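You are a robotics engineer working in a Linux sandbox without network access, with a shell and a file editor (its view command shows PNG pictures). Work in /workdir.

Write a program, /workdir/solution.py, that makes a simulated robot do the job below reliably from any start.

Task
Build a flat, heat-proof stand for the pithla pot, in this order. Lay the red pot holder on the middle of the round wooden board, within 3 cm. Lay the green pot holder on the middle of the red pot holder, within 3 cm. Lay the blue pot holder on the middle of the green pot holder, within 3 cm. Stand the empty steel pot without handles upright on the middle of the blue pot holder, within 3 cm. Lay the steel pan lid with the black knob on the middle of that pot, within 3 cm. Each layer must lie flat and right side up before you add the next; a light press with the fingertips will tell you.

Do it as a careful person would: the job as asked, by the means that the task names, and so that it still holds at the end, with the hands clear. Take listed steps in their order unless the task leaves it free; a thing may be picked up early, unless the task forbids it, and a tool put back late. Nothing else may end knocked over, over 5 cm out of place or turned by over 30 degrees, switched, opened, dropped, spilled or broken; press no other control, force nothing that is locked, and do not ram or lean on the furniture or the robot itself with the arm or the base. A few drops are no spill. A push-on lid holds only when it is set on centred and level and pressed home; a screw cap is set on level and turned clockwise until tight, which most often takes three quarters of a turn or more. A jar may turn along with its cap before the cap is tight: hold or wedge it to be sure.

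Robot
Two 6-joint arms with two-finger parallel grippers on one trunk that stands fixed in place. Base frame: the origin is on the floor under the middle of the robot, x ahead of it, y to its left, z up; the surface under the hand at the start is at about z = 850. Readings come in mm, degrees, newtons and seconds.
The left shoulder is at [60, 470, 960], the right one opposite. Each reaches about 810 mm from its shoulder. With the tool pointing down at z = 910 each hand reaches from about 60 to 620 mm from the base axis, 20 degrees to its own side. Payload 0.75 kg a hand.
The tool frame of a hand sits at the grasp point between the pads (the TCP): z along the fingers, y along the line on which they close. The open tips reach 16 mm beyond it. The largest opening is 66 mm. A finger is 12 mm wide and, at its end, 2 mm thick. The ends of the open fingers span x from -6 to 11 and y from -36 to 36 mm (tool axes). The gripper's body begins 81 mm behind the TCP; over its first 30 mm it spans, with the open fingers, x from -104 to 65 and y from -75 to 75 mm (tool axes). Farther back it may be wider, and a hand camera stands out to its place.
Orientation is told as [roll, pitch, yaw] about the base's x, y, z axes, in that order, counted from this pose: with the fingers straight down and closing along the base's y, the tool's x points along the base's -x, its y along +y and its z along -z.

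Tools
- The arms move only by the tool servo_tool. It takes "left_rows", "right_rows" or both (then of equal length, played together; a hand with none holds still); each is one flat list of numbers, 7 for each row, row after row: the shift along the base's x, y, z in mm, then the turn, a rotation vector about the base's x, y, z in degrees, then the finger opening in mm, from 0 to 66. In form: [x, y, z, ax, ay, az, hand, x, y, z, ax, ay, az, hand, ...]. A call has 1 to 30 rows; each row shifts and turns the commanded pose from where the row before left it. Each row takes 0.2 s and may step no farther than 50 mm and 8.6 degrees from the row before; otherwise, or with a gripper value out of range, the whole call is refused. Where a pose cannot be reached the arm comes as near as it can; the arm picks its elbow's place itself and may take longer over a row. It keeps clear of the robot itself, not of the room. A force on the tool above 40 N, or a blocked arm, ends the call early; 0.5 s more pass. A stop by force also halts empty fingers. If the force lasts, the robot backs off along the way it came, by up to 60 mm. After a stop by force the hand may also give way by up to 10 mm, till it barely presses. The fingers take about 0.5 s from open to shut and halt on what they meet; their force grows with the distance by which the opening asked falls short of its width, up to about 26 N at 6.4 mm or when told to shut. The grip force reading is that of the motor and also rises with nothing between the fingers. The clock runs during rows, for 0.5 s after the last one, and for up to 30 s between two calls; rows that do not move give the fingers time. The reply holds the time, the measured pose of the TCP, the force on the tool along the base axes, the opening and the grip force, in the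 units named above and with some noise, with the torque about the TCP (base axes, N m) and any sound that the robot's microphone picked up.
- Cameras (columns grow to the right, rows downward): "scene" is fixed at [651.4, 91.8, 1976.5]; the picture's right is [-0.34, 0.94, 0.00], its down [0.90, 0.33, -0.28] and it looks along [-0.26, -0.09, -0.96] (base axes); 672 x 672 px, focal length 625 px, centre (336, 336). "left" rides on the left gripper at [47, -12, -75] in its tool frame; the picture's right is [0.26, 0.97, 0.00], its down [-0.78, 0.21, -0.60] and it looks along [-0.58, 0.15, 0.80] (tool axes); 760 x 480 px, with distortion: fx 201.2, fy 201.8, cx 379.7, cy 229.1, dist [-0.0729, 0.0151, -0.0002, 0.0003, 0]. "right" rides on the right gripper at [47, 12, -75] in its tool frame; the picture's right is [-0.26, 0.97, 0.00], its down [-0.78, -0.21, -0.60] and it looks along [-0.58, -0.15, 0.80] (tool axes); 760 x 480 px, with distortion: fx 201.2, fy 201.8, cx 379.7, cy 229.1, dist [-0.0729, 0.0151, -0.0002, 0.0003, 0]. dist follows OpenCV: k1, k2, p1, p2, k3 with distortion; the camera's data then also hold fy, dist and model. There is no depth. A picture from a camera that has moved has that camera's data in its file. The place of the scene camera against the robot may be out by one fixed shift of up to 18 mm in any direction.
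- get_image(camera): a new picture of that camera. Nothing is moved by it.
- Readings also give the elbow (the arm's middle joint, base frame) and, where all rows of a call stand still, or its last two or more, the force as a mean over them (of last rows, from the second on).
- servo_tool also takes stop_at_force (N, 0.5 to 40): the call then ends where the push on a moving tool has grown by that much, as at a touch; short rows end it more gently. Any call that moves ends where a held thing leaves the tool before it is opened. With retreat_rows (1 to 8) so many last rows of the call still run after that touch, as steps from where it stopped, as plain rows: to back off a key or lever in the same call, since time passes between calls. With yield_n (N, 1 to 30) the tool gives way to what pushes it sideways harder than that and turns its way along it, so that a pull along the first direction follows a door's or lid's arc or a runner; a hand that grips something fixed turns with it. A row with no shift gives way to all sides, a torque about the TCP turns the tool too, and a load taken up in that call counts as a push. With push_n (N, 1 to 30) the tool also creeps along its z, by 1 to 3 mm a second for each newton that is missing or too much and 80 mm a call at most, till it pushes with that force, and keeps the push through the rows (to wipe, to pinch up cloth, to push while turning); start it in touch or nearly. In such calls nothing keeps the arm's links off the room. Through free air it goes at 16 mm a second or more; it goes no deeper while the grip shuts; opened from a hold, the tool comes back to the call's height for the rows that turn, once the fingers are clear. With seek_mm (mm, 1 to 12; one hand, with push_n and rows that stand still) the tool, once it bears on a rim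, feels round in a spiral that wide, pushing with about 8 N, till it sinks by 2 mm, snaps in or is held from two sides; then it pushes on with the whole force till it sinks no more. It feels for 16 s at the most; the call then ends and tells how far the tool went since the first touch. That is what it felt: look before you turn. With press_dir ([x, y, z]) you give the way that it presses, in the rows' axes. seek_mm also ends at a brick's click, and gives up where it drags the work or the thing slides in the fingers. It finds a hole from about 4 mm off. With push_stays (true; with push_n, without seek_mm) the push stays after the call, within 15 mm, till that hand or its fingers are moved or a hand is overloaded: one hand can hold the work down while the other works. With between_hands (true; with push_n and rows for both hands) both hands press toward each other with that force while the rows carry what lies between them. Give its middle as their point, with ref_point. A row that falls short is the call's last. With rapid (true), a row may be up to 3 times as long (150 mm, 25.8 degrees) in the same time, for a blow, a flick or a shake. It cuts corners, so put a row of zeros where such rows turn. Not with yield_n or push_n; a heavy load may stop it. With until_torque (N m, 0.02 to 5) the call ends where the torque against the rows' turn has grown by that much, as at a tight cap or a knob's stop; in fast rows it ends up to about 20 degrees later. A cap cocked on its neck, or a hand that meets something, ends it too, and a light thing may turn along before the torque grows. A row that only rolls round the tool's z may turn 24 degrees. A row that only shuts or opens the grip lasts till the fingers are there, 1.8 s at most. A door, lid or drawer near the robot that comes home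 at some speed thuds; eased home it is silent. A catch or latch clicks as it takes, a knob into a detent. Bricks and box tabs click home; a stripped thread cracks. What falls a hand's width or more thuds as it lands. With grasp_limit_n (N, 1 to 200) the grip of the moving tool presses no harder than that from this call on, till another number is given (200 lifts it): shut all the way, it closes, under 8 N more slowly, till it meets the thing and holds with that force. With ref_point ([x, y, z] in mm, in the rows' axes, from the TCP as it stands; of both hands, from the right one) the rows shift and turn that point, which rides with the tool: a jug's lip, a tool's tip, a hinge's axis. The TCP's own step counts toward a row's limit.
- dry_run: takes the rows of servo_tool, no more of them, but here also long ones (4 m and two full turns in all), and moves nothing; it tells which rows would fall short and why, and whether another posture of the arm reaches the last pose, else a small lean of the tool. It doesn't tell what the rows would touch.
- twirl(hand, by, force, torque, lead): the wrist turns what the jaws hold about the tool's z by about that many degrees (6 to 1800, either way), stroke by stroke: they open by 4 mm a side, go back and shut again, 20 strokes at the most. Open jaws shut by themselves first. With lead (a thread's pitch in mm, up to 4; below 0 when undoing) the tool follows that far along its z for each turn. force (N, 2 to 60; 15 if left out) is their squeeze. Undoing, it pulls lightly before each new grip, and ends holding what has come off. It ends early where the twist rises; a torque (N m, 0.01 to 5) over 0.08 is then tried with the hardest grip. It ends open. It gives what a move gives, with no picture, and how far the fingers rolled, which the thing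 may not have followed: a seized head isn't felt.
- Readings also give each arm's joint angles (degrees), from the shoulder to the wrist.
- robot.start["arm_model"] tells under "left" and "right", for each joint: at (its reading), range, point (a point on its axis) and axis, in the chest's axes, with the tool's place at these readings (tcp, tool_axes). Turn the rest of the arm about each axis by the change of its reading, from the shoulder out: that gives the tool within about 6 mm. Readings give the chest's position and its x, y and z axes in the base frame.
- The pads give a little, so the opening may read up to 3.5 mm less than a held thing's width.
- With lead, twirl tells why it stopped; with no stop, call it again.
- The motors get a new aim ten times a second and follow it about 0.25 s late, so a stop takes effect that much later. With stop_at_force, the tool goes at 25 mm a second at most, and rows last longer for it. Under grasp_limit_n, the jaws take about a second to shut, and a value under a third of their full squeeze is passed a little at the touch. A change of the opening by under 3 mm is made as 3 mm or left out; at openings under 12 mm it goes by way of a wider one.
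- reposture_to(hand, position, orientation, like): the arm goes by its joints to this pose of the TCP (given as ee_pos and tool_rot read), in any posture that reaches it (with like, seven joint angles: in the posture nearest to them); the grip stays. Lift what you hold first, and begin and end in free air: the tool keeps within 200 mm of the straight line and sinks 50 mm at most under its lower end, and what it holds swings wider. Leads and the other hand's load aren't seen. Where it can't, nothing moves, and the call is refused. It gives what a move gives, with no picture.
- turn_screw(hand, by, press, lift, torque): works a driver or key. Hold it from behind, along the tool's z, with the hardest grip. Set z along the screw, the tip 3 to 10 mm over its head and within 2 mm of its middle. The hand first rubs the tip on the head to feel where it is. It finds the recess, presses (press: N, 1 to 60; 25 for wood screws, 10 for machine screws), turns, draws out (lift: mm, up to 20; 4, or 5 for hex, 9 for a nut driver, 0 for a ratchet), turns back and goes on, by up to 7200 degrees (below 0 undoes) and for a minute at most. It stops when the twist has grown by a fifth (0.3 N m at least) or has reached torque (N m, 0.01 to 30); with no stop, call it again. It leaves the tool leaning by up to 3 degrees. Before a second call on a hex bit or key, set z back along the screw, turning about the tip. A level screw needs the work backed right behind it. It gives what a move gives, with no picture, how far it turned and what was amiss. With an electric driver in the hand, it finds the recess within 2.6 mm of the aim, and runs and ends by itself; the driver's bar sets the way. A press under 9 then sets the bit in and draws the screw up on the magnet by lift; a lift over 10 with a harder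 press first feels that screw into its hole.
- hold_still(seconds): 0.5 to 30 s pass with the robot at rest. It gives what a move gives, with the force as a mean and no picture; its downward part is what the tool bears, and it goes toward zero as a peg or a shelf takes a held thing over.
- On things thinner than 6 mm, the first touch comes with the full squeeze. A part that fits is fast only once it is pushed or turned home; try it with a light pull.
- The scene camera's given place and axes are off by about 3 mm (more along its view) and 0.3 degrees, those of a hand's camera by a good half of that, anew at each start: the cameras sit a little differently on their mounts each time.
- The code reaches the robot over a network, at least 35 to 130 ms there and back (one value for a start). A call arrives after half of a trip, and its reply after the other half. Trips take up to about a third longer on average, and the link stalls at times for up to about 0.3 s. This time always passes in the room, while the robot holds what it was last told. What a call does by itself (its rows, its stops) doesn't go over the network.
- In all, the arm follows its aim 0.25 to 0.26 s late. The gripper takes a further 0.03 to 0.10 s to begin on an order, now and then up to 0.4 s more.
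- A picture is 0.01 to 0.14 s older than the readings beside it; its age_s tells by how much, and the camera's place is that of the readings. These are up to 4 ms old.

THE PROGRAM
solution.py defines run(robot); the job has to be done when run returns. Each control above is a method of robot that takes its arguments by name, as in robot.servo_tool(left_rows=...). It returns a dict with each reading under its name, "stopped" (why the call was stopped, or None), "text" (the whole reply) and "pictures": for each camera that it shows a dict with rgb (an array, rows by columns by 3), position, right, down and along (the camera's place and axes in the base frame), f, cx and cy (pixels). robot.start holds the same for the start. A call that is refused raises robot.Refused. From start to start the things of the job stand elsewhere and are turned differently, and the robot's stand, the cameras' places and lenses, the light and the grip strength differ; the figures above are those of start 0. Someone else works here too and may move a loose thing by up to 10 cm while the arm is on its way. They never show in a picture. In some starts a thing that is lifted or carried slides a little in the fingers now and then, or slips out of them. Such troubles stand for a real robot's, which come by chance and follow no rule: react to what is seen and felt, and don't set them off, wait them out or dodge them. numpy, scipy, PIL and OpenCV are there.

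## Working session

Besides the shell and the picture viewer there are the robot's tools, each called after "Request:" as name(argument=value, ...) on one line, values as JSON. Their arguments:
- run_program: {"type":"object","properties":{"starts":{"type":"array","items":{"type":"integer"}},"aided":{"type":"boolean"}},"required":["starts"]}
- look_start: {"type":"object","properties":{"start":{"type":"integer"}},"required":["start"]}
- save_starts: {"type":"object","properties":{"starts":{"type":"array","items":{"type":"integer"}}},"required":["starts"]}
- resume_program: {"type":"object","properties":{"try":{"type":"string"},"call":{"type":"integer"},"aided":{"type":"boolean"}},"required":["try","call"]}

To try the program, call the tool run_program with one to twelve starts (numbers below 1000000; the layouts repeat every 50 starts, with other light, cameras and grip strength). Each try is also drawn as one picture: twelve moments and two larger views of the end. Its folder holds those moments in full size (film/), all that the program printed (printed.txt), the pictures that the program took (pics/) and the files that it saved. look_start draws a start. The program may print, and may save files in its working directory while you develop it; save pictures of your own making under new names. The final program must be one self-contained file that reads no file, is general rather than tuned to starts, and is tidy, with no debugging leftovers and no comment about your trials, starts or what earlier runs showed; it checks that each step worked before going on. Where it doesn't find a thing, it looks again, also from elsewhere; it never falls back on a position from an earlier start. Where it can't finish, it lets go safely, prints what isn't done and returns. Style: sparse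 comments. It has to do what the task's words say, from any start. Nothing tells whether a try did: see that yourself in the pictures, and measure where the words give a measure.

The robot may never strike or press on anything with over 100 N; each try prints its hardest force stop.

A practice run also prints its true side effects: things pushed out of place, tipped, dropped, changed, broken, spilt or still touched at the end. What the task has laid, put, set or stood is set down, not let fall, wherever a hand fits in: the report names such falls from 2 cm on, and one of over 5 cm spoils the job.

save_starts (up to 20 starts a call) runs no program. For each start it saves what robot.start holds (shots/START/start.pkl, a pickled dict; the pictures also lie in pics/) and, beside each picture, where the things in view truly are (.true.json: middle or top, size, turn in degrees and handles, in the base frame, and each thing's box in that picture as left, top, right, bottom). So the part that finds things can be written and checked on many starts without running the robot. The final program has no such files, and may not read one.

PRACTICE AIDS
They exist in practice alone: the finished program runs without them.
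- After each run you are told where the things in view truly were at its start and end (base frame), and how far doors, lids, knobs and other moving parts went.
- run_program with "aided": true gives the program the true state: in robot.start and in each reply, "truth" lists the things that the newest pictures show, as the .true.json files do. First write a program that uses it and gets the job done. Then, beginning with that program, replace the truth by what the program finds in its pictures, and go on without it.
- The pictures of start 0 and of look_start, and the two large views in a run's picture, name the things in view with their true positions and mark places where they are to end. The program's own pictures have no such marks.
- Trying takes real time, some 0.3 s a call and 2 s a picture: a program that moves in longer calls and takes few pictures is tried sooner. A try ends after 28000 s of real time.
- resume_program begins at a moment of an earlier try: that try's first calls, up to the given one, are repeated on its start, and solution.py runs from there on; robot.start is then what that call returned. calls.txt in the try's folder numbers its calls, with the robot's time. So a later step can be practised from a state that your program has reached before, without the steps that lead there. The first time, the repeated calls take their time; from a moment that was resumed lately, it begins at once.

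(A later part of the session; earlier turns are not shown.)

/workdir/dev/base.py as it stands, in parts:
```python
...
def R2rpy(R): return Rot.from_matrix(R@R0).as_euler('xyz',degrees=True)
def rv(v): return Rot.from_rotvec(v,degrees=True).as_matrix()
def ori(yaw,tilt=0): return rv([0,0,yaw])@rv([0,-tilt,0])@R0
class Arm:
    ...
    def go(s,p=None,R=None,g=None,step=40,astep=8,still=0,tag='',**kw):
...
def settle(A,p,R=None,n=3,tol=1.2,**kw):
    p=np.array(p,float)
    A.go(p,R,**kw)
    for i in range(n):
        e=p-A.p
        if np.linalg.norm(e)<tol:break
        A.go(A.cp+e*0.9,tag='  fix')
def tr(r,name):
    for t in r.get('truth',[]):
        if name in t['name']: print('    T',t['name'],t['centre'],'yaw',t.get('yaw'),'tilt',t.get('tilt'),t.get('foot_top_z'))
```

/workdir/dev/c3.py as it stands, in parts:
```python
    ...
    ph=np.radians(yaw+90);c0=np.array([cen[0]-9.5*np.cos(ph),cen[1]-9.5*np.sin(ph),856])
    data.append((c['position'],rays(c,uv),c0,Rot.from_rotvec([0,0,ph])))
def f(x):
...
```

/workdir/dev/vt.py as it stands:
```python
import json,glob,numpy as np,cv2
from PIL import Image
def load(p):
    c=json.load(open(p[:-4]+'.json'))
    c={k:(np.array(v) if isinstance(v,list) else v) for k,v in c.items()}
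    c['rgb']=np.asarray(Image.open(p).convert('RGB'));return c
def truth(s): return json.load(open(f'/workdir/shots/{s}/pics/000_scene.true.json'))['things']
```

```bash
cd /workdir; cat > dev/k.py <<'E'
UPPER,FORE,HAND,CRANK=305.9,300.0,200.0,11.3
def shoulder(n): return np.array([60.,470 if n=='left' else -470,960])
def joints(sh,p,R):
    w=p-HAND*R[...,2]-sh
    head=np.arctan2(w[...,1],w[...,0]);span=np.linalg.norm(w,axis=-1);up=np.arcsin(w[...,2]/span)
    a=up+np.arccos(np.clip((UPPER**2+span**2-FORE**2)/(2*UPPER*span),-1,1))
    e=up-np.arccos(np.clip((FORE**2+span**2-UPPER**2)/(2*FORE*span),-1,1))
    F=Rot.from_euler('ZY',np.stack([head,-e],-1).reshape(-1,2)).as_matrix().reshape(R.shape)
    M=np.swapaxes(F,-1,-2)@R
    bend=np.arccos(np.clip(M[...,0,2],-1,1));roll=np.arctan2(M[...,1,2],-M[...,2,2]);spin=np.arctan2(M[...,0,1],-M[...,0,0])
    return np.degrees(np.stack([head,a,a-e,roll,bend,spin],-1)),span
E
cat > dev/e4.py <<'E'
import pickle
LOG=[]
def log(A,tag): LOG.append((A.n,tag,A.cp.copy(),A.cR.copy(),A.p.copy(),A.R.copy(),A.q.copy(),A.f.copy()))
def run(robot):
    L=Arm(robot,'left');R=Arm(robot,'right');Arm.show=lambda s,t='':log(s,t)
    T=robot.start['truth'];rng=np.random.default_rng(1)
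    H=[t for t in T if t['name']=='pot holder'];H.sort(key=lambda t:-t['centre'][1])
    pot=[t for t in T if t['name']=='small steel pot'][0];lid=[t for t in T if t['name']=='steel pan lid'][0]
    PICS=[]
    def pic(A,tag,th): PICS.append((tag,th,A.n,A.p.copy(),A.R.copy(),A.open,robot.get_image(camera=A.n)['pictures'][A.n]))
    def park(A):
        s=1 if A.n=='left' else -1
        A.go(A.cp+[0,0,max(0,1030-A.cp[2])]);via(A,[120,s*250,1050],-s*75,0)
    def via(A,p,yaw,tilt,O=None):
        y0=R2rpy(A.cR)[2];h=lambda p:np.degrees(np.arctan2(*(np.array(p)-shoulder(A.n))[1::-1]));wr=lambda a:(a+180)%360-180
        a=wr(y0-h(A.cp))+h(A.cp);b=wr(yaw-h(p))+h(p)
        A.go((A.cp+np.array(p))/2,ori((a+b)/2),g=66);A.go(p,ori(yaw,tilt) if O is None else O)
    park(L);park(R)
    PICS.append(('scene',T,None,None,None,None,robot.get_image(camera='scene')['pictures']['scene']))
    for k,(t,A) in enumerate(zip(H,(L,R,R))):
        ph=t['yaw']+90;u=np.array([np.cos(np.radians(ph)),np.sin(np.radians(ph)),0]);P=np.array(t['centre'])+u*91;P[2]=866
        for side in (180,0):
            O=ori(ph+side);q,s=joints(shoulder(A.n),P+[0,0,70],O)
            if abs(q[5])>160 or s>598: continue
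            via(A,P+[0,0,150],ph+side,0);A.go(P+[0,0,70]);pic(A,f'h{k}',t)
            settle(A,P+[0,0,35],n=1,g=44);pic(A,f'h{k}',t)
            A.go(P+[0,0,150]);break
        for i in range(6): A.go(A.cp+rng.normal(0,5,3),tag='rnd')
    for A in (L,R): park(A)
    c=np.array(pot['centre']);A=R if c[1]<0 else L
    d=(c-shoulder(A.n))*[1,1,0];h=np.degrees(np.arctan2(d[1],d[0]));d/=np.linalg.norm(d)
    yaw=h+(90 if A is R else -90);O=rv(np.cross([0,0,-1],d)*20)@ori(yaw);P=c-d*66;P[2]=920
    via(A,P+[0,0,110]-d*50,yaw,0,O);A.go(P-O[:,2]*80);pic(A,'pot',pot)
    settle(A,P-O[:,2]*50,n=1);pic(A,'pot',pot)
    PICS.append(('scene',T,None,None,None,None,robot.get_image(camera='scene')['pictures']['scene']))
    settle(A,P,n=2);A.go(g=0,still=3);print('op',A.open);z0=A.cp[2]
    A.go(A.cp+[0,0,60],step=10);pic(A,'potheld',pot);r=robot.get_image(camera='scene');tr(r,'steel pot');print('op',A.open,A.p,R2rpy(A.R),R2rpy(O))
    PICS.append(('sceneheld',r['truth'],None,None,None,None,r['pictures']['scene']))
    for i in range(6): A.go(A.cp+rng.normal(0,5,3),tag='rndload')
    r=robot.get_image(camera='scene');tr(r,'steel pot')
    A.go([*A.cp[:2],z0],step=10);A.go(g=66,still=2);A.go(A.cp-O[:,2]*70);park(A)
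    c=np.array(lid['centre']);d=c-shoulder('left');h=np.degrees(np.arctan2(d[1],d[0]));O=ori(h,20);P=c.copy();P[2]=888
    via(L,P-O[:,2]*130,h,20);L.go(P-O[:,2]*80);pic(L,'lid',lid);settle(L,P-O[:,2]*35,n=1);pic(L,'lid',lid)
    pickle.dump((LOG,PICS),open('data.pkl','wb'))
E
cat dev/base.py dev/k.py dev/e4.py > solution.py
```

```text
(no output)
```

Request:
run_program(starts=[0,9,13,22], aided=true)

```text
start 0: the program ran to its end; ended at 86 s after 90 calls; force stops 0; side effects: none; picture: runs/006_start0/film.png
truly, at the start (base frame, mm): pot holder middle [316.0, 346.0, 856.0], turned -11.0 degrees; round rolling board middle [370.0, 70.0, 861.0], turned -90.0 degrees; pot holder middle [316.0, -174.0, 856.0], turned -103.0 degrees; pot holder middle [332.0, -438.0, 856.0], turned -95.0 degrees; small steel pot middle [566.0, -174.0, 894.0], turned -108.0 degrees; steel pan lid middle [590.0, 290.0, 870.0], turned -90.0 degrees; top brown cabinet drawer middle [521.0, 100.0, 728.0], slid to 0.0 (shut 0.0, open 575.0)
truly, at the end (base frame, mm): pot holder middle [316.0, 346.0, 856.0], turned -11.0 degrees; round rolling board middle [370.0, 70.0, 861.0], turned -90.0 degrees; pot holder middle [316.0, -174.0, 856.0], turned -103.0 degrees; pot holder middle [332.0, -438.0, 856.0], turned -95.0 degrees; small steel pot middle [575.0, -162.0, 894.0], turned -93.0 degrees; steel pan lid middle [590.0, 290.0, 870.0], turned -90.0 degrees; sponge middle [690.0, 475.0, 866.0]; gram flour canister middle [840.0, 210.0, 912.0], turned -90.0 degrees; top brown cabinet drawer middle [521.0, 100.0, 728.0], slid to 0.0 (shut 0.0, open 575.0); gram flour canister lid middle [840.0, 210.0, 970.0], turned -90.0 degrees; mustard seed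 cup middle [796.0, 71.0, 868.0], turned -90.0 degrees; dishwash bar middle [850.0, 465.0, 866.0], turned -78.0 degrees; steel soap dish middle [850.0, 465.0, 858.0], turned -90.0 degrees; cumin seed cup middle [753.0, 24.0, 868.0], turned -90.0 degrees; chilli powder cup middle [858.0, 57.0, 868.0], turned -90.0 degrees; salt cup middle [815.0, 10.0, 868.0], turned -90.0 degrees
truly, parts that move: top brown cabinet drawer slides from 0 (shut) to 575 (open) mm: 0 at the start, 0 to 0 on the way, 0 at the end
op 6.3
    T small steel pot [569.0, -169.0, 932.0] yaw -106.0 tilt 4 [880.0, 984.0]
op 6.3 [ 509.9 -205.7  949.6] [-15.5  -0.7 120.5] [-20.    0.  120.3]
    T small steel pot [568.0, -169.0, 934.0] yaw -106.0 tilt 5 [880.0, 989.0]

start 9: the program ran to its end; ended at 88 s after 89 calls; force stops 0; side effects: none; picture: runs/006_start9/film.png
truly, at the start (base frame, mm): pot holder middle [346.0, 357.0, 856.0], turned 2.0 degrees; round rolling board middle [420.0, 120.0, 861.0], turned -90.0 degrees; pot holder middle [363.0, -110.0, 856.0], turned -92.0 degrees; pot holder middle [371.0, -328.0, 856.0], turned 95.0 degrees; small steel pot middle [665.0, -120.0, 894.0], turned 94.0 degrees; steel pan lid middle [640.0, 340.0, 870.0], turned -90.0 degrees; top brown cabinet drawer middle [571.0, 150.0, 728.0], slid to 0.0 (shut 0.0, open 575.0)
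truly, at the end (base frame, mm): pot holder middle [346.0, 357.0, 856.0], turned 2.0 degrees; round rolling board middle [420.0, 120.0, 861.0], turned -90.0 degrees; pot holder middle [363.0, -110.0, 856.0], turned -92.0 degrees; pot holder middle [371.0, -328.0, 856.0], turned 95.0 degrees; small steel pot middle [675.0, -106.0, 894.0], turned 100.0 degrees; steel pan lid middle [640.0, 340.0, 870.0], turned -90.0 degrees; sponge middle [740.0, 525.0, 866.0]; gram flour canister middle [890.0, 260.0, 912.0], turned -90.0 degrees; top brown cabinet drawer middle [571.0, 150.0, 728.0], slid to 0.0 (shut 0.0, open 575.0); gram flour canister lid middle [890.0, 260.0, 970.0], turned -90.0 degrees; mustard seed cup middle [846.0, 121.0, 868.0], turned -90.0 degrees; cumin seed cup middle [803.0, 74.0, 868.0], turned -90.0 degrees; dishwash bar middle [900.0, 515.0, 866.0], turned -78.0 degrees; steel soap dish middle [900.0, 515.0, 858.0], turned -90.0 degrees; chilli powder cup middle [908.0, 107.0, 868.0], turned -90.0 degrees; salt cup middle [865.0, 60.0, 868.0], turned -90.0 degrees
truly, parts that move: top brown cabinet drawer slides from 0 (shut) to 575 (open) mm: 0 at the start, 0 to 0 on the way, 0 at the end; second brown cabinet drawer slides from 0 (shut) to 575 (open) mm: 0 at the start, 0 to 0 on the way, 0 at the end; pot cupboard drawer slides from 0 (shut) to 575 (open) mm: 0 at the start, 0 to 0 on the way, 0 at the end
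op 6.8
    T small steel pot [667.0, -109.0, 951.0] yaw 102.0 tilt 8 [894.0, 1008.0]
op 6.8 [ 608.  -153.1  967.2] [-17.8  -0.7 120.6] [-20.  -0. 120.]
    T small steel pot [666.0, -110.0, 927.0] yaw 102.0 tilt 7 [872.0, 983.0]

start 13: the program ran to its end; ended at 91 s after 89 calls; force stops 0; side effects: none; picture: runs/006_start13/film.png
truly, at the start (base frame, mm): pot holder middle [327.0, 417.0, 856.0], turned -168.0 degrees; round rolling board middle [370.0, 120.0, 861.0], turned -90.0 degrees; pot holder middle [319.0, -121.0, 856.0], turned -6.0 degrees; pot holder middle [403.0, -359.0, 856.0], turned 5.0 degrees; small steel pot middle [583.0, -79.0, 894.0], turned 95.0 degrees; steel pan lid middle [590.0, 340.0, 870.0], turned -90.0 degrees; top brown cabinet drawer middle [521.0, 150.0, 728.0], slid to 0.0 (shut 0.0, open 575.0)
truly, at the end (base frame, mm): pot holder middle [327.0, 417.0, 856.0], turned -168.0 degrees; round rolling board middle [370.0, 120.0, 861.0], turned -90.0 degrees; pot holder middle [383.0, -111.0, 856.0], turned -5.0 degrees; pot holder middle [403.0, -359.0, 856.0], turned 5.0 degrees; small steel pot middle [594.0, -77.0, 894.0], turned 92.0 degrees; steel pan lid middle [590.0, 340.0, 870.0], turned -90.0 degrees; sponge middle [690.0, 525.0, 866.0]; gram flour canister middle [840.0, 260.0, 912.0], turned -90.0 degrees; gram flour canister lid middle [840.0, 260.0, 970.0], turned -90.0 degrees; top brown cabinet drawer middle [521.0, 150.0, 728.0], slid to 0.0 (shut 0.0, open 575.0); mustard seed cup middle [796.0, 121.0, 868.0], turned -90.0 degrees; cumin seed cup middle [753.0, 74.0, 868.0], turned -90.0 degrees; dishwash bar middle [850.0, 515.0, 866.0], turned -78.0 degrees; steel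 soap dish middle [850.0, 515.0, 858.0], turned -90.0 degrees; chilli powder cup middle [858.0, 106.0, 868.0], turned -90.0 degrees; salt cup middle [815.0, 60.0, 868.0], turned -90.0 degrees
truly, parts that move: top brown cabinet drawer slides from 0 (shut) to 575 (open) mm: 0 at the start, 0 to 0 on the way, 0 at the end; second brown cabinet drawer slides from 0 (shut) to 575 (open) mm: 0 at the start, 0 to 0 on the way, 0 at the end
op 6.3
    T small steel pot [590.0, -78.0, 938.0] yaw 92.0 tilt 4 [887.0, 989.0]
op 6.3 [ 530.8 -118.2  960.5] [-15.9  -0.5 127.1] [-20.    0.  126.8]
    T small steel pot [591.0, -80.0, 932.0] yaw 92.0 tilt 4 [880.0, 985.0]

start 22: the program ran to its end; ended at 86 s after 90 calls; force stops 0; side effects: none; picture: runs/006_start22/film.png
truly, at the start (base frame, mm): pot holder middle [320.0, 353.0, 856.0], turned 97.0 degrees; round rolling board middle [370.0, 120.0, 861.0], turned -90.0 degrees; pot holder middle [382.0, -138.0, 856.0], turned 89.0 degrees; pot holder middle [374.0, -355.0, 856.0], turned 5.0 degrees; small steel pot middle [598.0, -130.0, 894.0], turned -164.0 degrees; steel pan lid middle [590.0, 340.0, 870.0], turned -90.0 degrees; top brown cabinet drawer middle [521.0, 150.0, 728.0], slid to 0.0 (shut 0.0, open 575.0); chopped coriander bowl middle [655.0, -340.0, 868.0], turned -90.0 degrees
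truly, at the end (base frame, mm): pot holder middle [320.0, 353.0, 856.0], turned 97.0 degrees; round rolling board middle [370.0, 120.0, 861.0], turned -90.0 degrees; pot holder middle [382.0, -138.0, 856.0], turned 89.0 degrees; pot holder middle [374.0, -355.0, 856.0], turned 5.0 degrees; small steel pot middle [605.0, -109.0, 894.0], turned -153.0 degrees; steel pan lid middle [590.0, 340.0, 870.0], turned -90.0 degrees; sponge middle [690.0, 525.0, 866.0]; gram flour canister middle [840.0, 260.0, 912.0], turned -90.0 degrees; top brown cabinet drawer middle [521.0, 150.0, 728.0], slid to 0.0 (shut 0.0, open 575.0); gram flour canister lid middle [840.0, 260.0, 970.0], turned -90.0 degrees; mustard seed cup middle [796.0, 121.0, 868.0], turned -90.0 degrees; dishwash bar middle [850.0, 515.0, 866.0], turned -78.0 degrees; steel soap dish middle [850.0, 515.0, 858.0], turned -90.0 degrees; cumin seed cup middle [753.0, 74.0, 868.0], turned -90.0 degrees; chilli powder cup middle [858.0, 106.0, 868.0], turned -90.0 degrees; salt cup middle [815.0, 60.0, 868.0], turned -90.0 degrees
truly, parts that move: top brown cabinet drawer slides from 0 (shut) to 575 (open) mm: 0 at the start, 0 to 0 on the way, 0 at the end; pot cupboard drawer slides from 0 (shut) to 575 (open) mm: 0 at the start, 0 to 0 on the way, 0 at the end
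op 5.5
    T small steel pot [598.0, -114.0, 938.0] yaw -153.0 tilt 6 [884.0, 992.0]
op 5.0 [ 542.8 -165.2  956.1] [-15.3  -0.8 122.7] [-20.    0.  122.3]
    T small steel pot [600.0, -115.0, 938.0] yaw -153.0 tilt 7 [883.0, 994.0]
```

```bash
cd /workdir; ls runs; tail -n 8 runs/00[6-9]*/printed.txt
```

```text
003_start1
004_start1
005_start1
006_start0
006_start13
006_start22
006_start9
==> runs/006_start0/printed.txt <==
op 6.3
    T small steel pot [569.0, -169.0, 932.0] yaw -106.0 tilt 4 [880.0, 984.0]
op 6.3 [ 509.9 -205.7  949.6] [-15.5  -0.7 120.5] [-20.    0.  120.3]
    T small steel pot [568.0, -169.0, 934.0] yaw -106.0 tilt 5 [880.0, 989.0]

==> runs/006_start13/printed.txt <==
op 6.3
    T small steel pot [590.0, -78.0, 938.0] yaw 92.0 tilt 4 [887.0, 989.0]
op 6.3 [ 530.8 -118.2  960.5] [-15.9  -0.5 127.1] [-20.    0.  126.8]
    T small steel pot [591.0, -80.0, 932.0] yaw 92.0 tilt 4 [880.0, 985.0]

==> runs/006_start22/printed.txt <==
op 5.5
    T small steel pot [598.0, -114.0, 938.0] yaw -153.0 tilt 6 [884.0, 992.0]
op 5.0 [ 542.8 -165.2  956.1] [-15.3  -0.8 122.7] [-20.    0.  122.3]
    T small steel pot [600.0, -115.0, 938.0] yaw -153.0 tilt 7 [883.0, 994.0]

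==> runs/006_start9/printed.txt <==
op 6.8
    T small steel pot [667.0, -109.0, 951.0] yaw 102.0 tilt 8 [894.0, 1008.0]
op 6.8 [ 608.  -153.1  967.2] [-17.8  -0.7 120.6] [-20.  -0. 120.]
    T small steel pot [666.0, -110.0, 927.0] yaw 102.0 tilt 7 [872.0, 983.0]
```

```bash
cd /workdir; cat > dev/c4.py <<'E'
exec(open('base.py').read());exec(open('k.py').read())
import pickle
np.set_printoptions(precision=2,suppress=True,linewidth=170)
for s in (0,9,13,22):
    LOG,P=pickle.load(open(f'../runs/006_start{s}/data.pkl','rb'))
    for n in ('left','right'):
        rows=[];prev=None
        for a,tag,cp,cR,p,R,q,f in LOG:
            if a!=n: continue
            qc,_=joints(shoulder(n),cp,cR);qm,sp=joints(shoulder(n),p,R)
            if prev is not None: rows.append((qc-qm,qm-prev,tag))
            prev=qm
            if s==0 and n=='left' and len(rows) in(2,5): print(q,qm)
        lag=np.array([r[0] for r in rows if r[2]!='rndload']);dq=np.array([r[1] for r in rows if r[2]!='rndload'])
        print(s,n,'up',np.array([np.median(lag[dq[:,j]>0.3,j]) for j in range(6)]),'dn',np.array([np.median(lag[dq[:,j]<-0.3,j]) for j in range(6)]),'iqr',np.array([np.subtract(*np.percentile(lag[dq[:,j]>0.3,j],[80,20])) for j in range(6)]))
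        if s==0:
            for r in rows:
                if r[2].startswith('rnd') and n=='right': print('   ',r[2],r[0],r[1])
ims=[]
for s in (0,9,22):
    LOG,P=pickle.load(open(f'../runs/006_start{s}/data.pkl','rb'))
    for p in P:
        if p[2] and (s!=9 or p[0][0]=='h'): ims.append((255*(p[-1]['rgb'][:400,100:660,::-1]/255.)**0.65).astype('uint8'))
print(len(ims))
ims=ims[:24]
cv2.imwrite('../pics/a.png',cv2.resize(np.vstack([np.hstack(ims[i:i+6]) for i in range(0,24,6)]),None,fx=0.58,fy=0.58,interpolation=cv2.INTER_AREA))
E
cd dev; python3 c4.py
```

```text
[ 74.3 -24.2   0.  114.7   1.   89.7  -0.1] [-74.3  102.94 103.43  -1.    89.71   0.01]
[  5.9 -10.5   0.  122.8   0.8  69.2 -95.4] [ -5.91  89.32 111.57  -0.83  69.23  95.31]
0 left up [-0.69  1.16  1.74  0.83 -2.94 -0.53] dn [-1.26 -0.65  1.13  1.15 -1.98 -1.41] iqr [0.4  1.02 1.12 0.   0.36 0.69]
0 right up [ 0.74  1.52  1.01 -0.82 -1.66  0.9 ] dn [ 0.37 -0.22  0.41 -0.69 -2.26  0.28] iqr [0.46 1.95 1.13 0.27 1.6  0.34]
    rnd [ 0.2   2.48  1.49  0.04 -2.29  0.14] [ 0.    0.61 -0.25  0.01  0.36  0.02]
    rnd [ 0.12  1.77  0.76  0.03 -1.99  0.06] [ 0.84  0.14 -1.07  0.01  0.93  0.85]
    rnd [ 0.01  2.8   2.09  0.03 -2.65 -0.14] [ 0.3   2.3   3.65 -0.   -0.99  0.39]
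    rnd [ 0.08  2.64  1.83  0.04 -2.41 -0.08] [ 0.23  0.36  0.33 -0.01 -0.11  0.23]
    rnd [-0.33  1.7   0.88  0.1  -2.4  -0.39] [-1.08 -0.02 -0.04 -0.07  0.03 -1.18]
    rnd [-0.28  0.31  0.41  0.03 -1.74 -0.37] [-0.55 -0.61 -3.06  0.08  0.87 -0.52]
    rnd [ 0.37  1.05  0.01 -0.95 -0.05  0.41] [-1.08  0.78 -0.2  -0.02  0.3  -0.97]
    rnd [ 0.51  0.91  0.52 -0.93 -0.72  0.64] [-1.11 -0.02 -0.04 -0.02  0.04 -1.21]
    rnd [ 0.55  0.94  0.53 -0.93 -0.81  0.58] [-0.79  0.04  0.17 -0.   -0.02 -0.69]
    rnd [ 0.59  0.82  0.49 -0.93 -0.89  0.63] [-0.02 -0.04  0.33  0.   -0.38 -0.02]
    rnd [ 0.92  0.17 -0.64 -0.93 -0.31  0.96] [ 0.37  0.13  0.18 -0.   -0.15  0.37]
    rnd [ 0.61  0.88  0.23 -0.94 -0.45  0.76] [ 0.91 -0.05  0.43  0.02 -0.49  0.8 ]
    rndload [ 0.25  2.64  0.32 -0.8  -1.99  0.5 ] [-0.66  0.09 -1.04  0.16  0.93 -0.6 ]
    rndload [ 0.26  3.19  1.47 -0.77 -2.71  0.6 ] [-0.69  0.03  0.04  0.24  0.1  -0.87]
    rndload [ 0.38  2.8   1.01 -0.83 -2.64  0.75] [ 0.02  0.03  0.86  0.   -0.82 -0.  ]
    rndload [ 0.59  2.68  0.84 -1.03 -2.48  0.93] [ 0.24  0.87  1.8   0.02 -1.03  0.33]
    rndload [ 0.51  1.79  0.91 -1.05 -2.74  0.87] [ 0.42 -0.02  0.12 -0.11 -0.85  0.46]
    rndload [ 0.53  0.87 -0.06 -1.1  -2.38  0.9 ] [ 0.57  0.04 -0.11 -0.18 -0.16  0.64]
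numpy/_core/fromnumeric.py:3860: RuntimeWarning: Mean of empty slice.
  return _methods._mean(a, axis=axis, dtype=dtype,
numpy/_core/_methods.py:144: RuntimeWarning: invalid value encountered in scalar divide
  ret = ret.dtype.type(ret / rcount)
Traceback (most recent call last):
  File "/workdir/dev/c4.py", line 15, in <module>
    print(s,n,'up',np.array([np.median(lag[dq[:,j]>0.3,j]) for j in range(6)]),'dn',np.array([np.median(lag[dq[:,j]<-0.3,j]) for j in range(6)]),'iqr',np.array([np.subtract(*np.percentile(lag[dq[:,j]>0.3,j],[80,20])) for j in range(6)]))
                                                                                                                                                                              ~~~~~~~~~~~~~^^^^^^^^^^^^^^^^^^^^^^^^^^^^
IndexError: index -1 is out of bounds for axis 0 with size 0
```

View /workdir/pics/a.png

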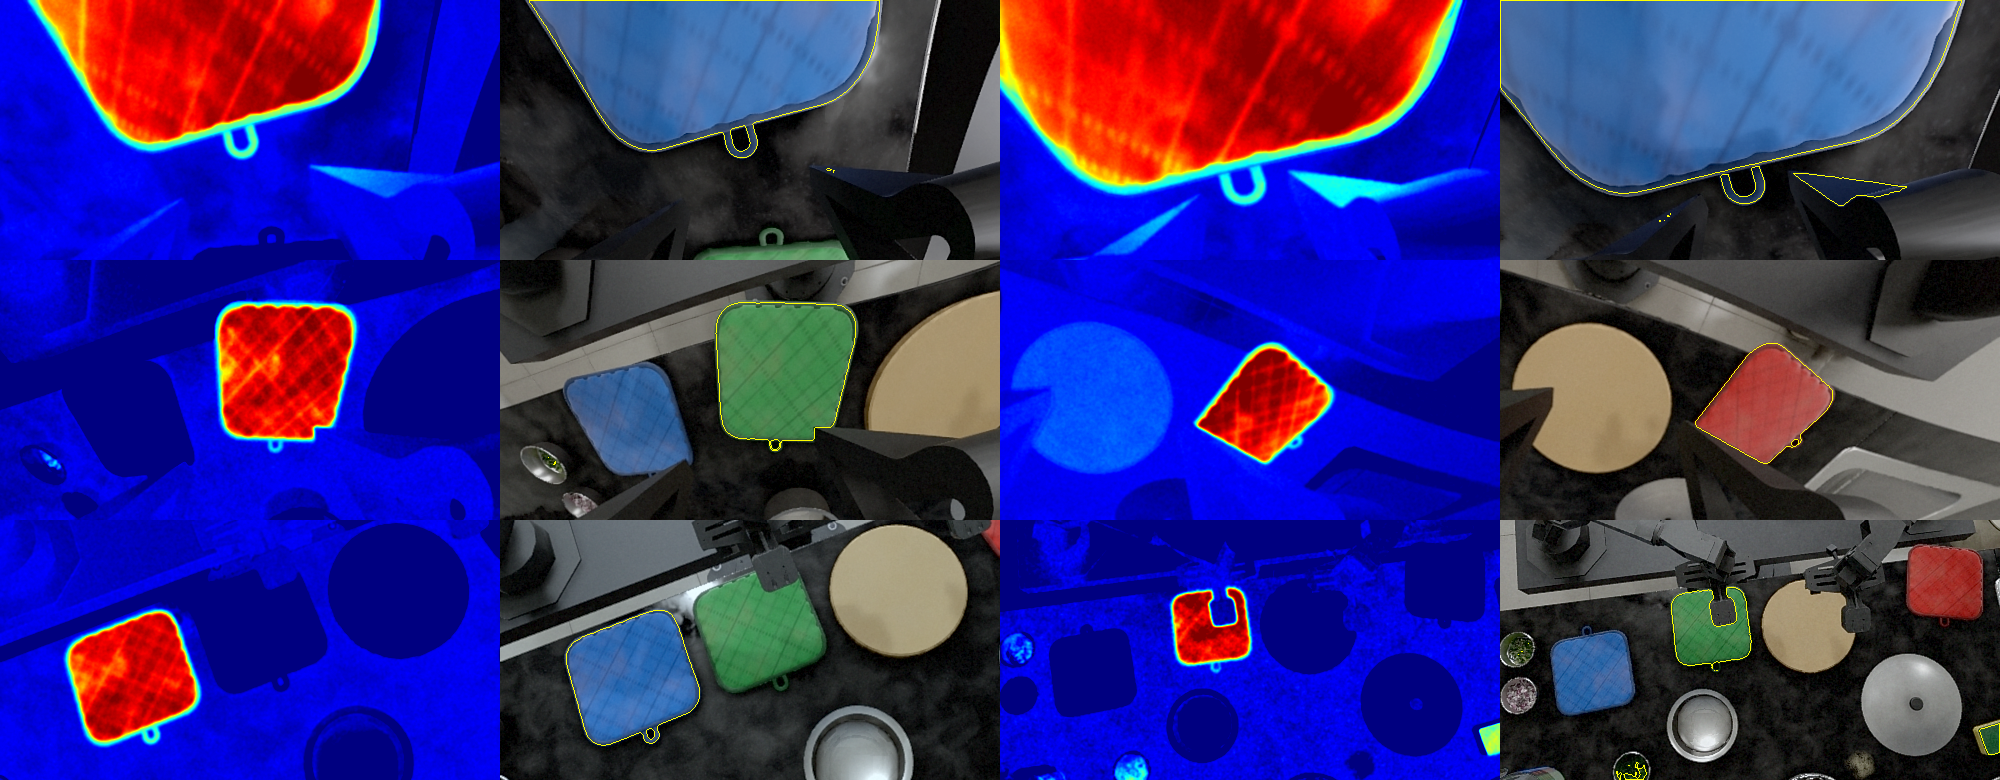

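```bash
cd /workdir/dev; cat > c4.py <<'E'
import pickle,cv2,numpy as np
ims=[]
for s in (0,22,9):
    LOG,P=pickle.load(open(f'../runs/006_start{s}/data.pkl','rb'))
    for p in P:
        if p[2] and (s!=9 or p[0][0]=='h'): ims.append((255*(p[-1]['rgb'][:400,100:660,::-1]/255.)**0.65).astype('uint8'))
ims=ims[:24]
cv2.imwrite('../pics/a.png',cv2.resize(np.vstack([np.hstack(ims[i:i+6]) for i in range(0,24,6)]),None,fx=0.58,fy=0.58,interpolation=cv2.INTER_AREA))
E
python3 c4.py
```

```text
(no output)
```

View /workdir/pics/a.png

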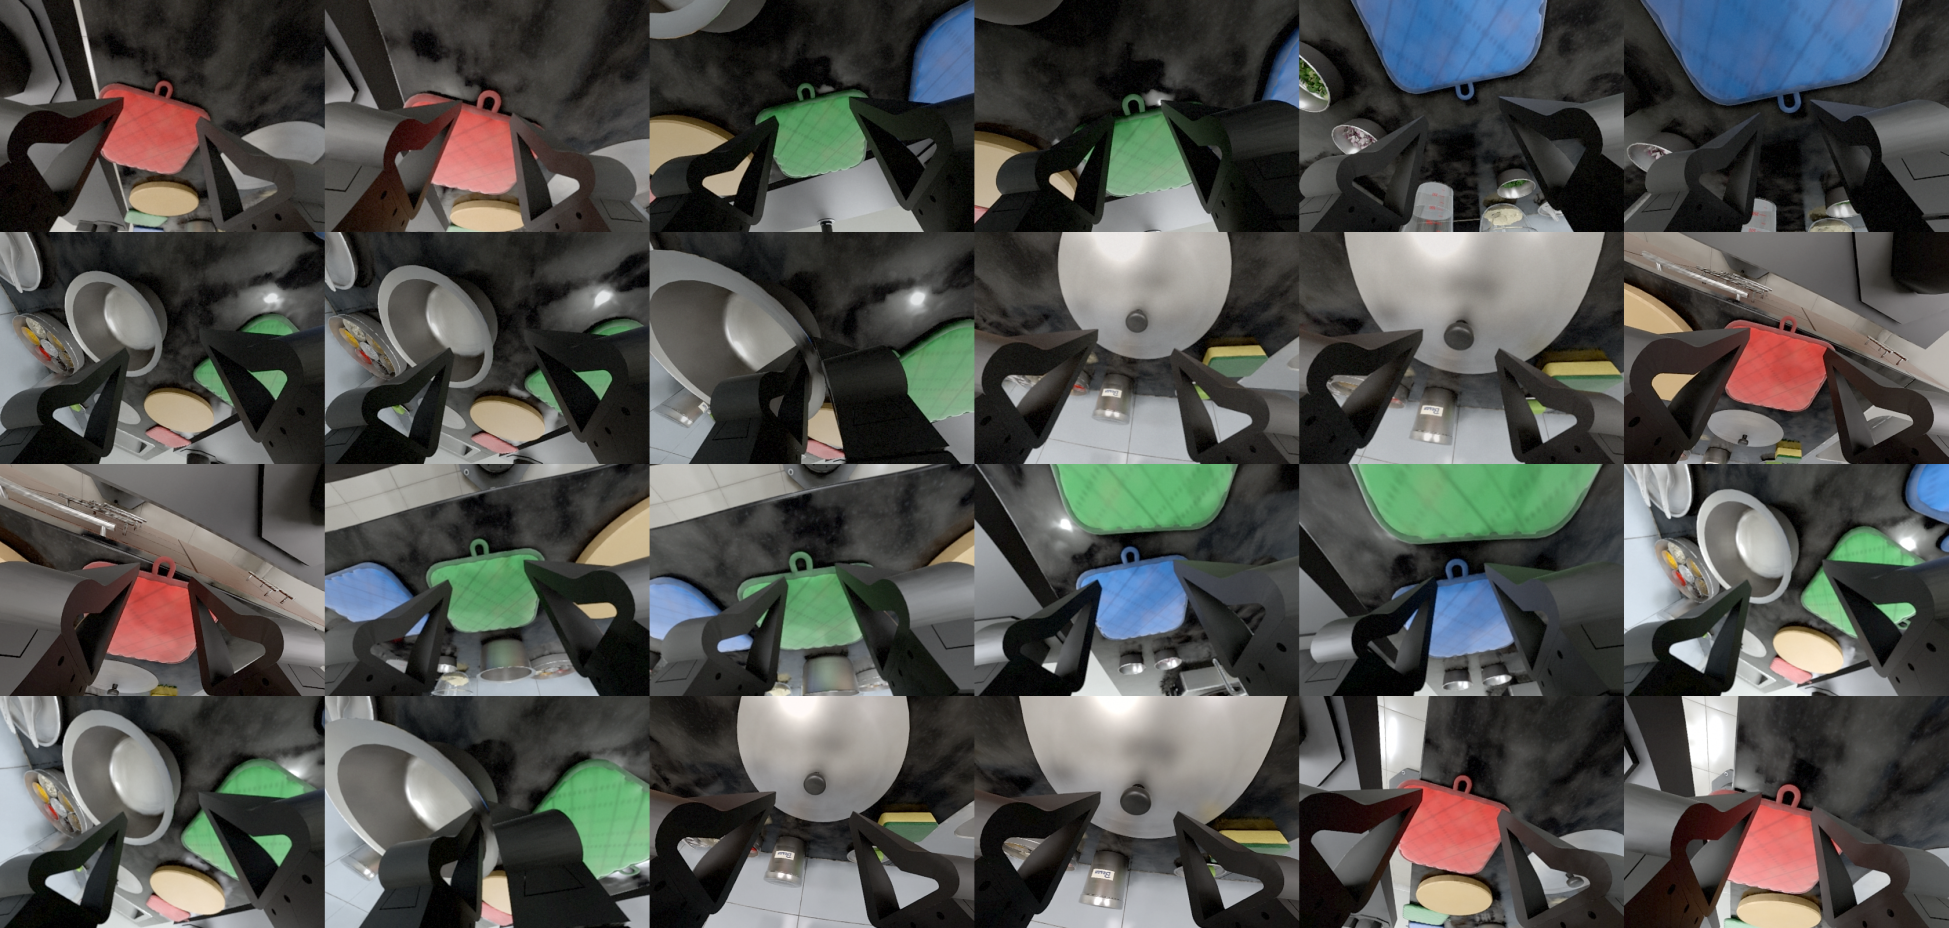

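```bash
cd /workdir/dev; cat > c5.py <<'E'
from vt import *
np.set_printoptions(precision=1,suppress=True,linewidth=150)
c=load('/workdir/runs/003_start1/pics/020_right.png')
K=np.array([[c['f'],0,c['cx']],[0,c['fy'],c['cy']],[0,0,1]])
A=np.array([[-0.26,0.97,0],[-0.78,-0.21,-0.60],[-0.58,-0.15,0.80]]);o=np.array([47,12,-75.])
def ray(u):
    n=cv2.undistortPointsIter(np.array([[u]],float),K,c['dist'],None,None,(3,40,1e-7))[0,0];return np.r_[n,1]@A
def tri(obs,s):
    M=np.zeros((3,3));b=np.zeros(3)
    for g,u in obs:
        d=ray(u);d/=np.linalg.norm(d);P=np.eye(3)-np.outer(d,d);M+=P;b+=P@(o-[0,s*g/2,0])
    return np.linalg.solve(M,b)
print('tip+',tri([(66,(441,166)),(35,(410,174)),(0,(372,182))],1))
print('tip-',tri([(66,(311,198)),(35,(338,192)),(0,(372,182))],-1))
print('bulge+ top outer',tri([(66,(680,153)),(35,(575,176)),(0,(468,198))],1))
print('bulge+ top inner',tri([(66,(570,182)),(35,(480,205)),(0,(372,224))],1))
print('bulge+ low outer',tri([(35,(628,250)),(0,(500,282))],1))
print('inner low+',tri([(66,(538,360)),(35,(478,370))],1))
print('inner low-',tri([(66,(283,380)),(35,(320,380))],-1))
print('bulge- outer',tri([(66,(102,305)),(35,(152,295)),(0,(216,280))],-1))
print('base- outer',tri([(66,(10,418)),(35,(75,412)),(0,(183,402))],-1))
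E
python3 c5.py
```

```text
tip+ [ 9.5 -1.  15.1]
tip- [ 9.  -1.6 16.6]
bulge+ top outer [ 27.5  22.7 -44.9]
bulge+ top inner [ 27.4   5.8 -46.6]
bulge+ low outer [ 21.4  22.6 -57.2]
inner low+ [-18.3   4.3 -56.5]
inner low- [-29.1 -12.7 -52. ]
bulge- outer [ 26.2 -25.6 -52. ]
base- outer [ 21.5 -22.7 -68.8]
```

```bash
mkdir -p /workdir/src; cd /workdir; cat > src/a_head.py <<'E'
"""Stack three pot holders, a pot and its lid on the round board.

The scene camera finds the things, a hand's camera guides each grip. A pot holder is pinched by
its loop, the pot by its rim, the lid by its knob. What one grip cannot bring to the stack is set
down on free counter on the way and taken anew. Units: mm, degrees, newtons.
"""
from dataclasses import dataclass, field

import cv2
import numpy as np
from scipy import ndimage
from scipy.spatial.transform import Rotation

X, Y, Z = np.eye(3)
COUNTER = 850.0

HOLDER_HALF, HOLDER_CORNER, HOLDER_THICK = 91.0, 34.0, 12.0
LOOP_HALF, LOOP_END, LOOP_CORD = 10.8, 110.5, 2.6
BOARD_RADIUS, BOARD_THICK = 115.0, 22.0
POT_RADIUS, POT_MOUTH, POT_HEIGHT = 79.0, 66.0, 88.0
LID_RADIUS, LID_HEIGHT, LID_SINK = 121.0, 39.0, 12.0

TIP, PAD_X = 16.0, (-6.0, 11.0)
WIDE = 66.0


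def turn(vector):
    return Rotation.from_rotvec(vector, degrees=True).as_matrix()


def turn_of(matrix):
    return Rotation.from_matrix(matrix).as_rotvec(degrees=True)


def yawed(angle):
    return turn(np.multiply.outer(angle, Z))


def norm(v):
    return np.linalg.norm(v, axis=-1)


def heading(v):
    return np.degrees(np.arctan2(v[..., 1], v[..., 0]))


def circle(radius, z=0.0, count=48):
    a = np.arange(count) * 2 * np.pi / count
    return np.stack([radius * np.cos(a), radius * np.sin(a), np.full(count, z)], axis=1)


def grid(*axes):
    return np.stack(np.meshgrid(*axes, indexing="ij"), axis=-1)


@dataclass
class Pose:
    """A place and its axes; either may be an array of many."""
    p: np.ndarray
    R: np.ndarray = field(default_factory=lambda: np.eye(3))

    def __matmul__(self, other):
        return Pose(self.p + (self.R @ other.p[..., None])[..., 0], self.R @ other.R)

    def inverse(self):
        return Pose(-self.p @ self.R, self.R.T)

    def points(self, local):
        return self.p[..., None, :] + local @ np.swapaxes(self.R, -1, -2)

    def shifted(self, by):
        return Pose(self.p + by, self.R)

    @property
    def yaw(self):
        return float(heading(self.R[:, 0]))

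    @property
    def lean(self):
        """The rotation vector that takes the vertical to this pose's z."""
        axis = np.cross(Z, self.R[:, 2])
        return axis / max(norm(axis), 1e-9) * np.degrees(np.arccos(np.clip(self.R[2, 2], -1, 1)))

    def levelled(self):
        return Pose(self.p, turn(-self.lean) @ self.R)


E
cat > src/b_vision.py <<'E'
# ---------------------------------------------------------------- seeing

class View:
    """One picture and the camera that took it."""

    def __init__(self, picture, shift=0.0):
        self.rgb = cv2.GaussianBlur(np.asarray(picture["rgb"], np.float32), (0, 0), 0.8)
        self.eye = np.asarray(picture["position"], float) + shift
        self.axes = np.array([picture[k] for k in ("right", "down", "along")], float)
        self.focal = np.array([picture["f"], picture.get("fy", picture["f"])])
        self.centre = np.array([picture["cx"], picture["cy"]])
        self.dist = np.array(picture.get("dist", np.zeros(5)), float)
        self.clear = np.zeros(self.rgb.shape[:2], np.float32)
        self.clear[3:-3, 3:-3] = 1

    def hide_fingers(self, tool, opening):
        section = [(-8, -2, 17), (12, -2, 17), (-8, 5, 17), (12, 5, 17), (29, -1, -42),
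                   (29, 28, -42), (-30, -1, -50), (-30, 28, -50), (24, 40, -68)]
        for side in (1, -1):
            corners = (np.array(section) + Y * opening / 2) * [1, side, 1]
            hull = cv2.convexHull(self.pixels(tool.points(corners)).astype(np.int32))
            cv2.fillConvexPoly(self.clear, hull, 0)
        self.clear = cv2.erode(self.clear, np.ones((7, 7)))
        self.clear[int(0.8 * len(self.clear)):] = 0

    def pixels(self, points):
        seen = (points - self.eye) @ self.axes.T
        flat = seen[..., :2] / np.maximum(seen[..., 2:], 1.0)
        r2 = np.minimum((flat ** 2).sum(-1, keepdims=True), 9.0)
        gain = 1 + r2 * (self.dist[0] + r2 * (self.dist[1] + r2 * self.dist[4]))
        return np.clip(self.centre + self.focal * flat * gain, -5000, 5000)

    def rays(self, pixels):
        flat = ((pixels - self.centre) / self.focal)[:, None]
        flat = cv2.undistortPointsIter(flat, np.eye(3), self.dist, None, None, (3, 40, 1e-6))[:, 0]
        rays = np.c_[flat, np.ones(len(flat))] @ self.axes
        return rays / norm(rays)[:, None]

    def sample(self, image, points):
        """The image's values at these points of the room, NaN where they are not in view."""
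        at = np.moveaxis(self.pixels(points), -1, 0)[::-1]
        values = ndimage.map_coordinates(image, at, order=1)
        return np.where(ndimage.map_coordinates(self.clear, at, order=0) > 0, values, np.nan)

    def at_height(self, point, z):
        return self.eye + (point - self.eye) * (z - self.eye[2]) / (point[2] - self.eye[2])


def fit(view, misses, pixels, pose, slack, scales):
    """Move a pose till the rays through the outline's pixels graze the thing.

    slack: how far shift (mm) and turn (degrees) may be expected to go; scales: in pixels.
    Returns the pose and where the rays that agree with it cross the thing's own plane.
    """
    rays = view.rays(pixels)

    def moved(x):
        return Pose(pose.p + x[:3], turn(x[3:]) @ pose.R)

    def residuals(x):
        trial = moved(x)
        eye, along = (view.eye - trial.p) @ trial.R, rays @ trial.R
        dip = np.minimum(along[:, 2:], -0.05)
        slope = along[:, :2] / dip
        hits = eye[:2] - slope * eye[2]
        return misses(hits, slope) * view.focal[0] * -dip[:, 0] / max(eye[2], 10.0), hits

    x, stiffness = np.zeros(6), 1 / np.square(slack)
    for scale in np.repeat(scales, 5):
        r = residuals(x)[0]
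        J = np.stack([residuals(x + d)[0] - r for d in 0.05 * np.eye(6)], axis=1) / 0.05
        w = 0.3 / scale ** 2 / (1 + (r / scale) ** 2) ** 2
        x -= np.linalg.solve(J.T @ (J * w[:, None]) + np.diag(stiffness), J.T @ (w * r) + stiffness * x)
    r, hits = residuals(x)
    return moved(x), hits[np.abs(r) < 1.5]


def coverage(hits):
    """The share of the way round on which the outline was seen."""
    return len(np.unique(heading(hits) // 10)) / 36


def edge_miss(beyond, normal, slope, rounding=0.0, half_height=0.0):
    """How far rays pass outside an upright edge with rounded corners."""
    skew = (slope * normal).sum(1)
    return (beyond + rounding - half_height * np.abs(skew)) / np.hypot(1, skew) - rounding


def outward(v):
    length = norm(v)
    return length, v / np.maximum(length, 1e-9)[:, None]


SEARCH_AREA = grid(np.arange(180.0, 830, 5), np.arange(-720.0, 720, 5), [0.0])[:, :, 0]
FROM_ABOVE = np.array([50, 50, 12, 0.3, 0.3, 30])
FROM_HAND = np.array([30, 30, 15, 6, 6, 15])


class Thing:
    """pose: where it was last seen. rise: from its foot to the pose's origin."""
    is_round = True

    def __init__(self, name):
        self.name, self.pose = name, None

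    @property
    def top(self):
        return self.pose.p[2] - self.rise + self.height

    def middle(self, pose):
        return pose.p[:2]

    def distance(self, pose, points):
        """From the outline to these points, as seen from above; below 0 inside."""
        return norm(points[..., :2] - pose.p[..., :2]) - self.radius


class Coloured(Thing):
    """A flat thing that is told by its colour."""

    def outline(self, view, near):
        tint = self.tint(view.rgb)
        face = view.sample(tint, near.points(np.vstack([circle(r) for r in (20, 45, 70)])))
        face = face[face > 10]
        if len(face) < 10:
            return None
        mask = tint > self.edge_level * np.median(face)
        labels, _ = ndimage.label(mask & (view.clear > 0))
        met = view.sample(labels, near.points(np.vstack([circle(r) for r in (20, 45, 70)])))
        sizes = np.bincount(labels.ravel())
        wanted = [k for k in np.unique(met[met > 0]).astype(int) if k == 0 or sizes[k] > 150]
        return tint, labels, wanted
E
echo
```

```text
(no output)
```

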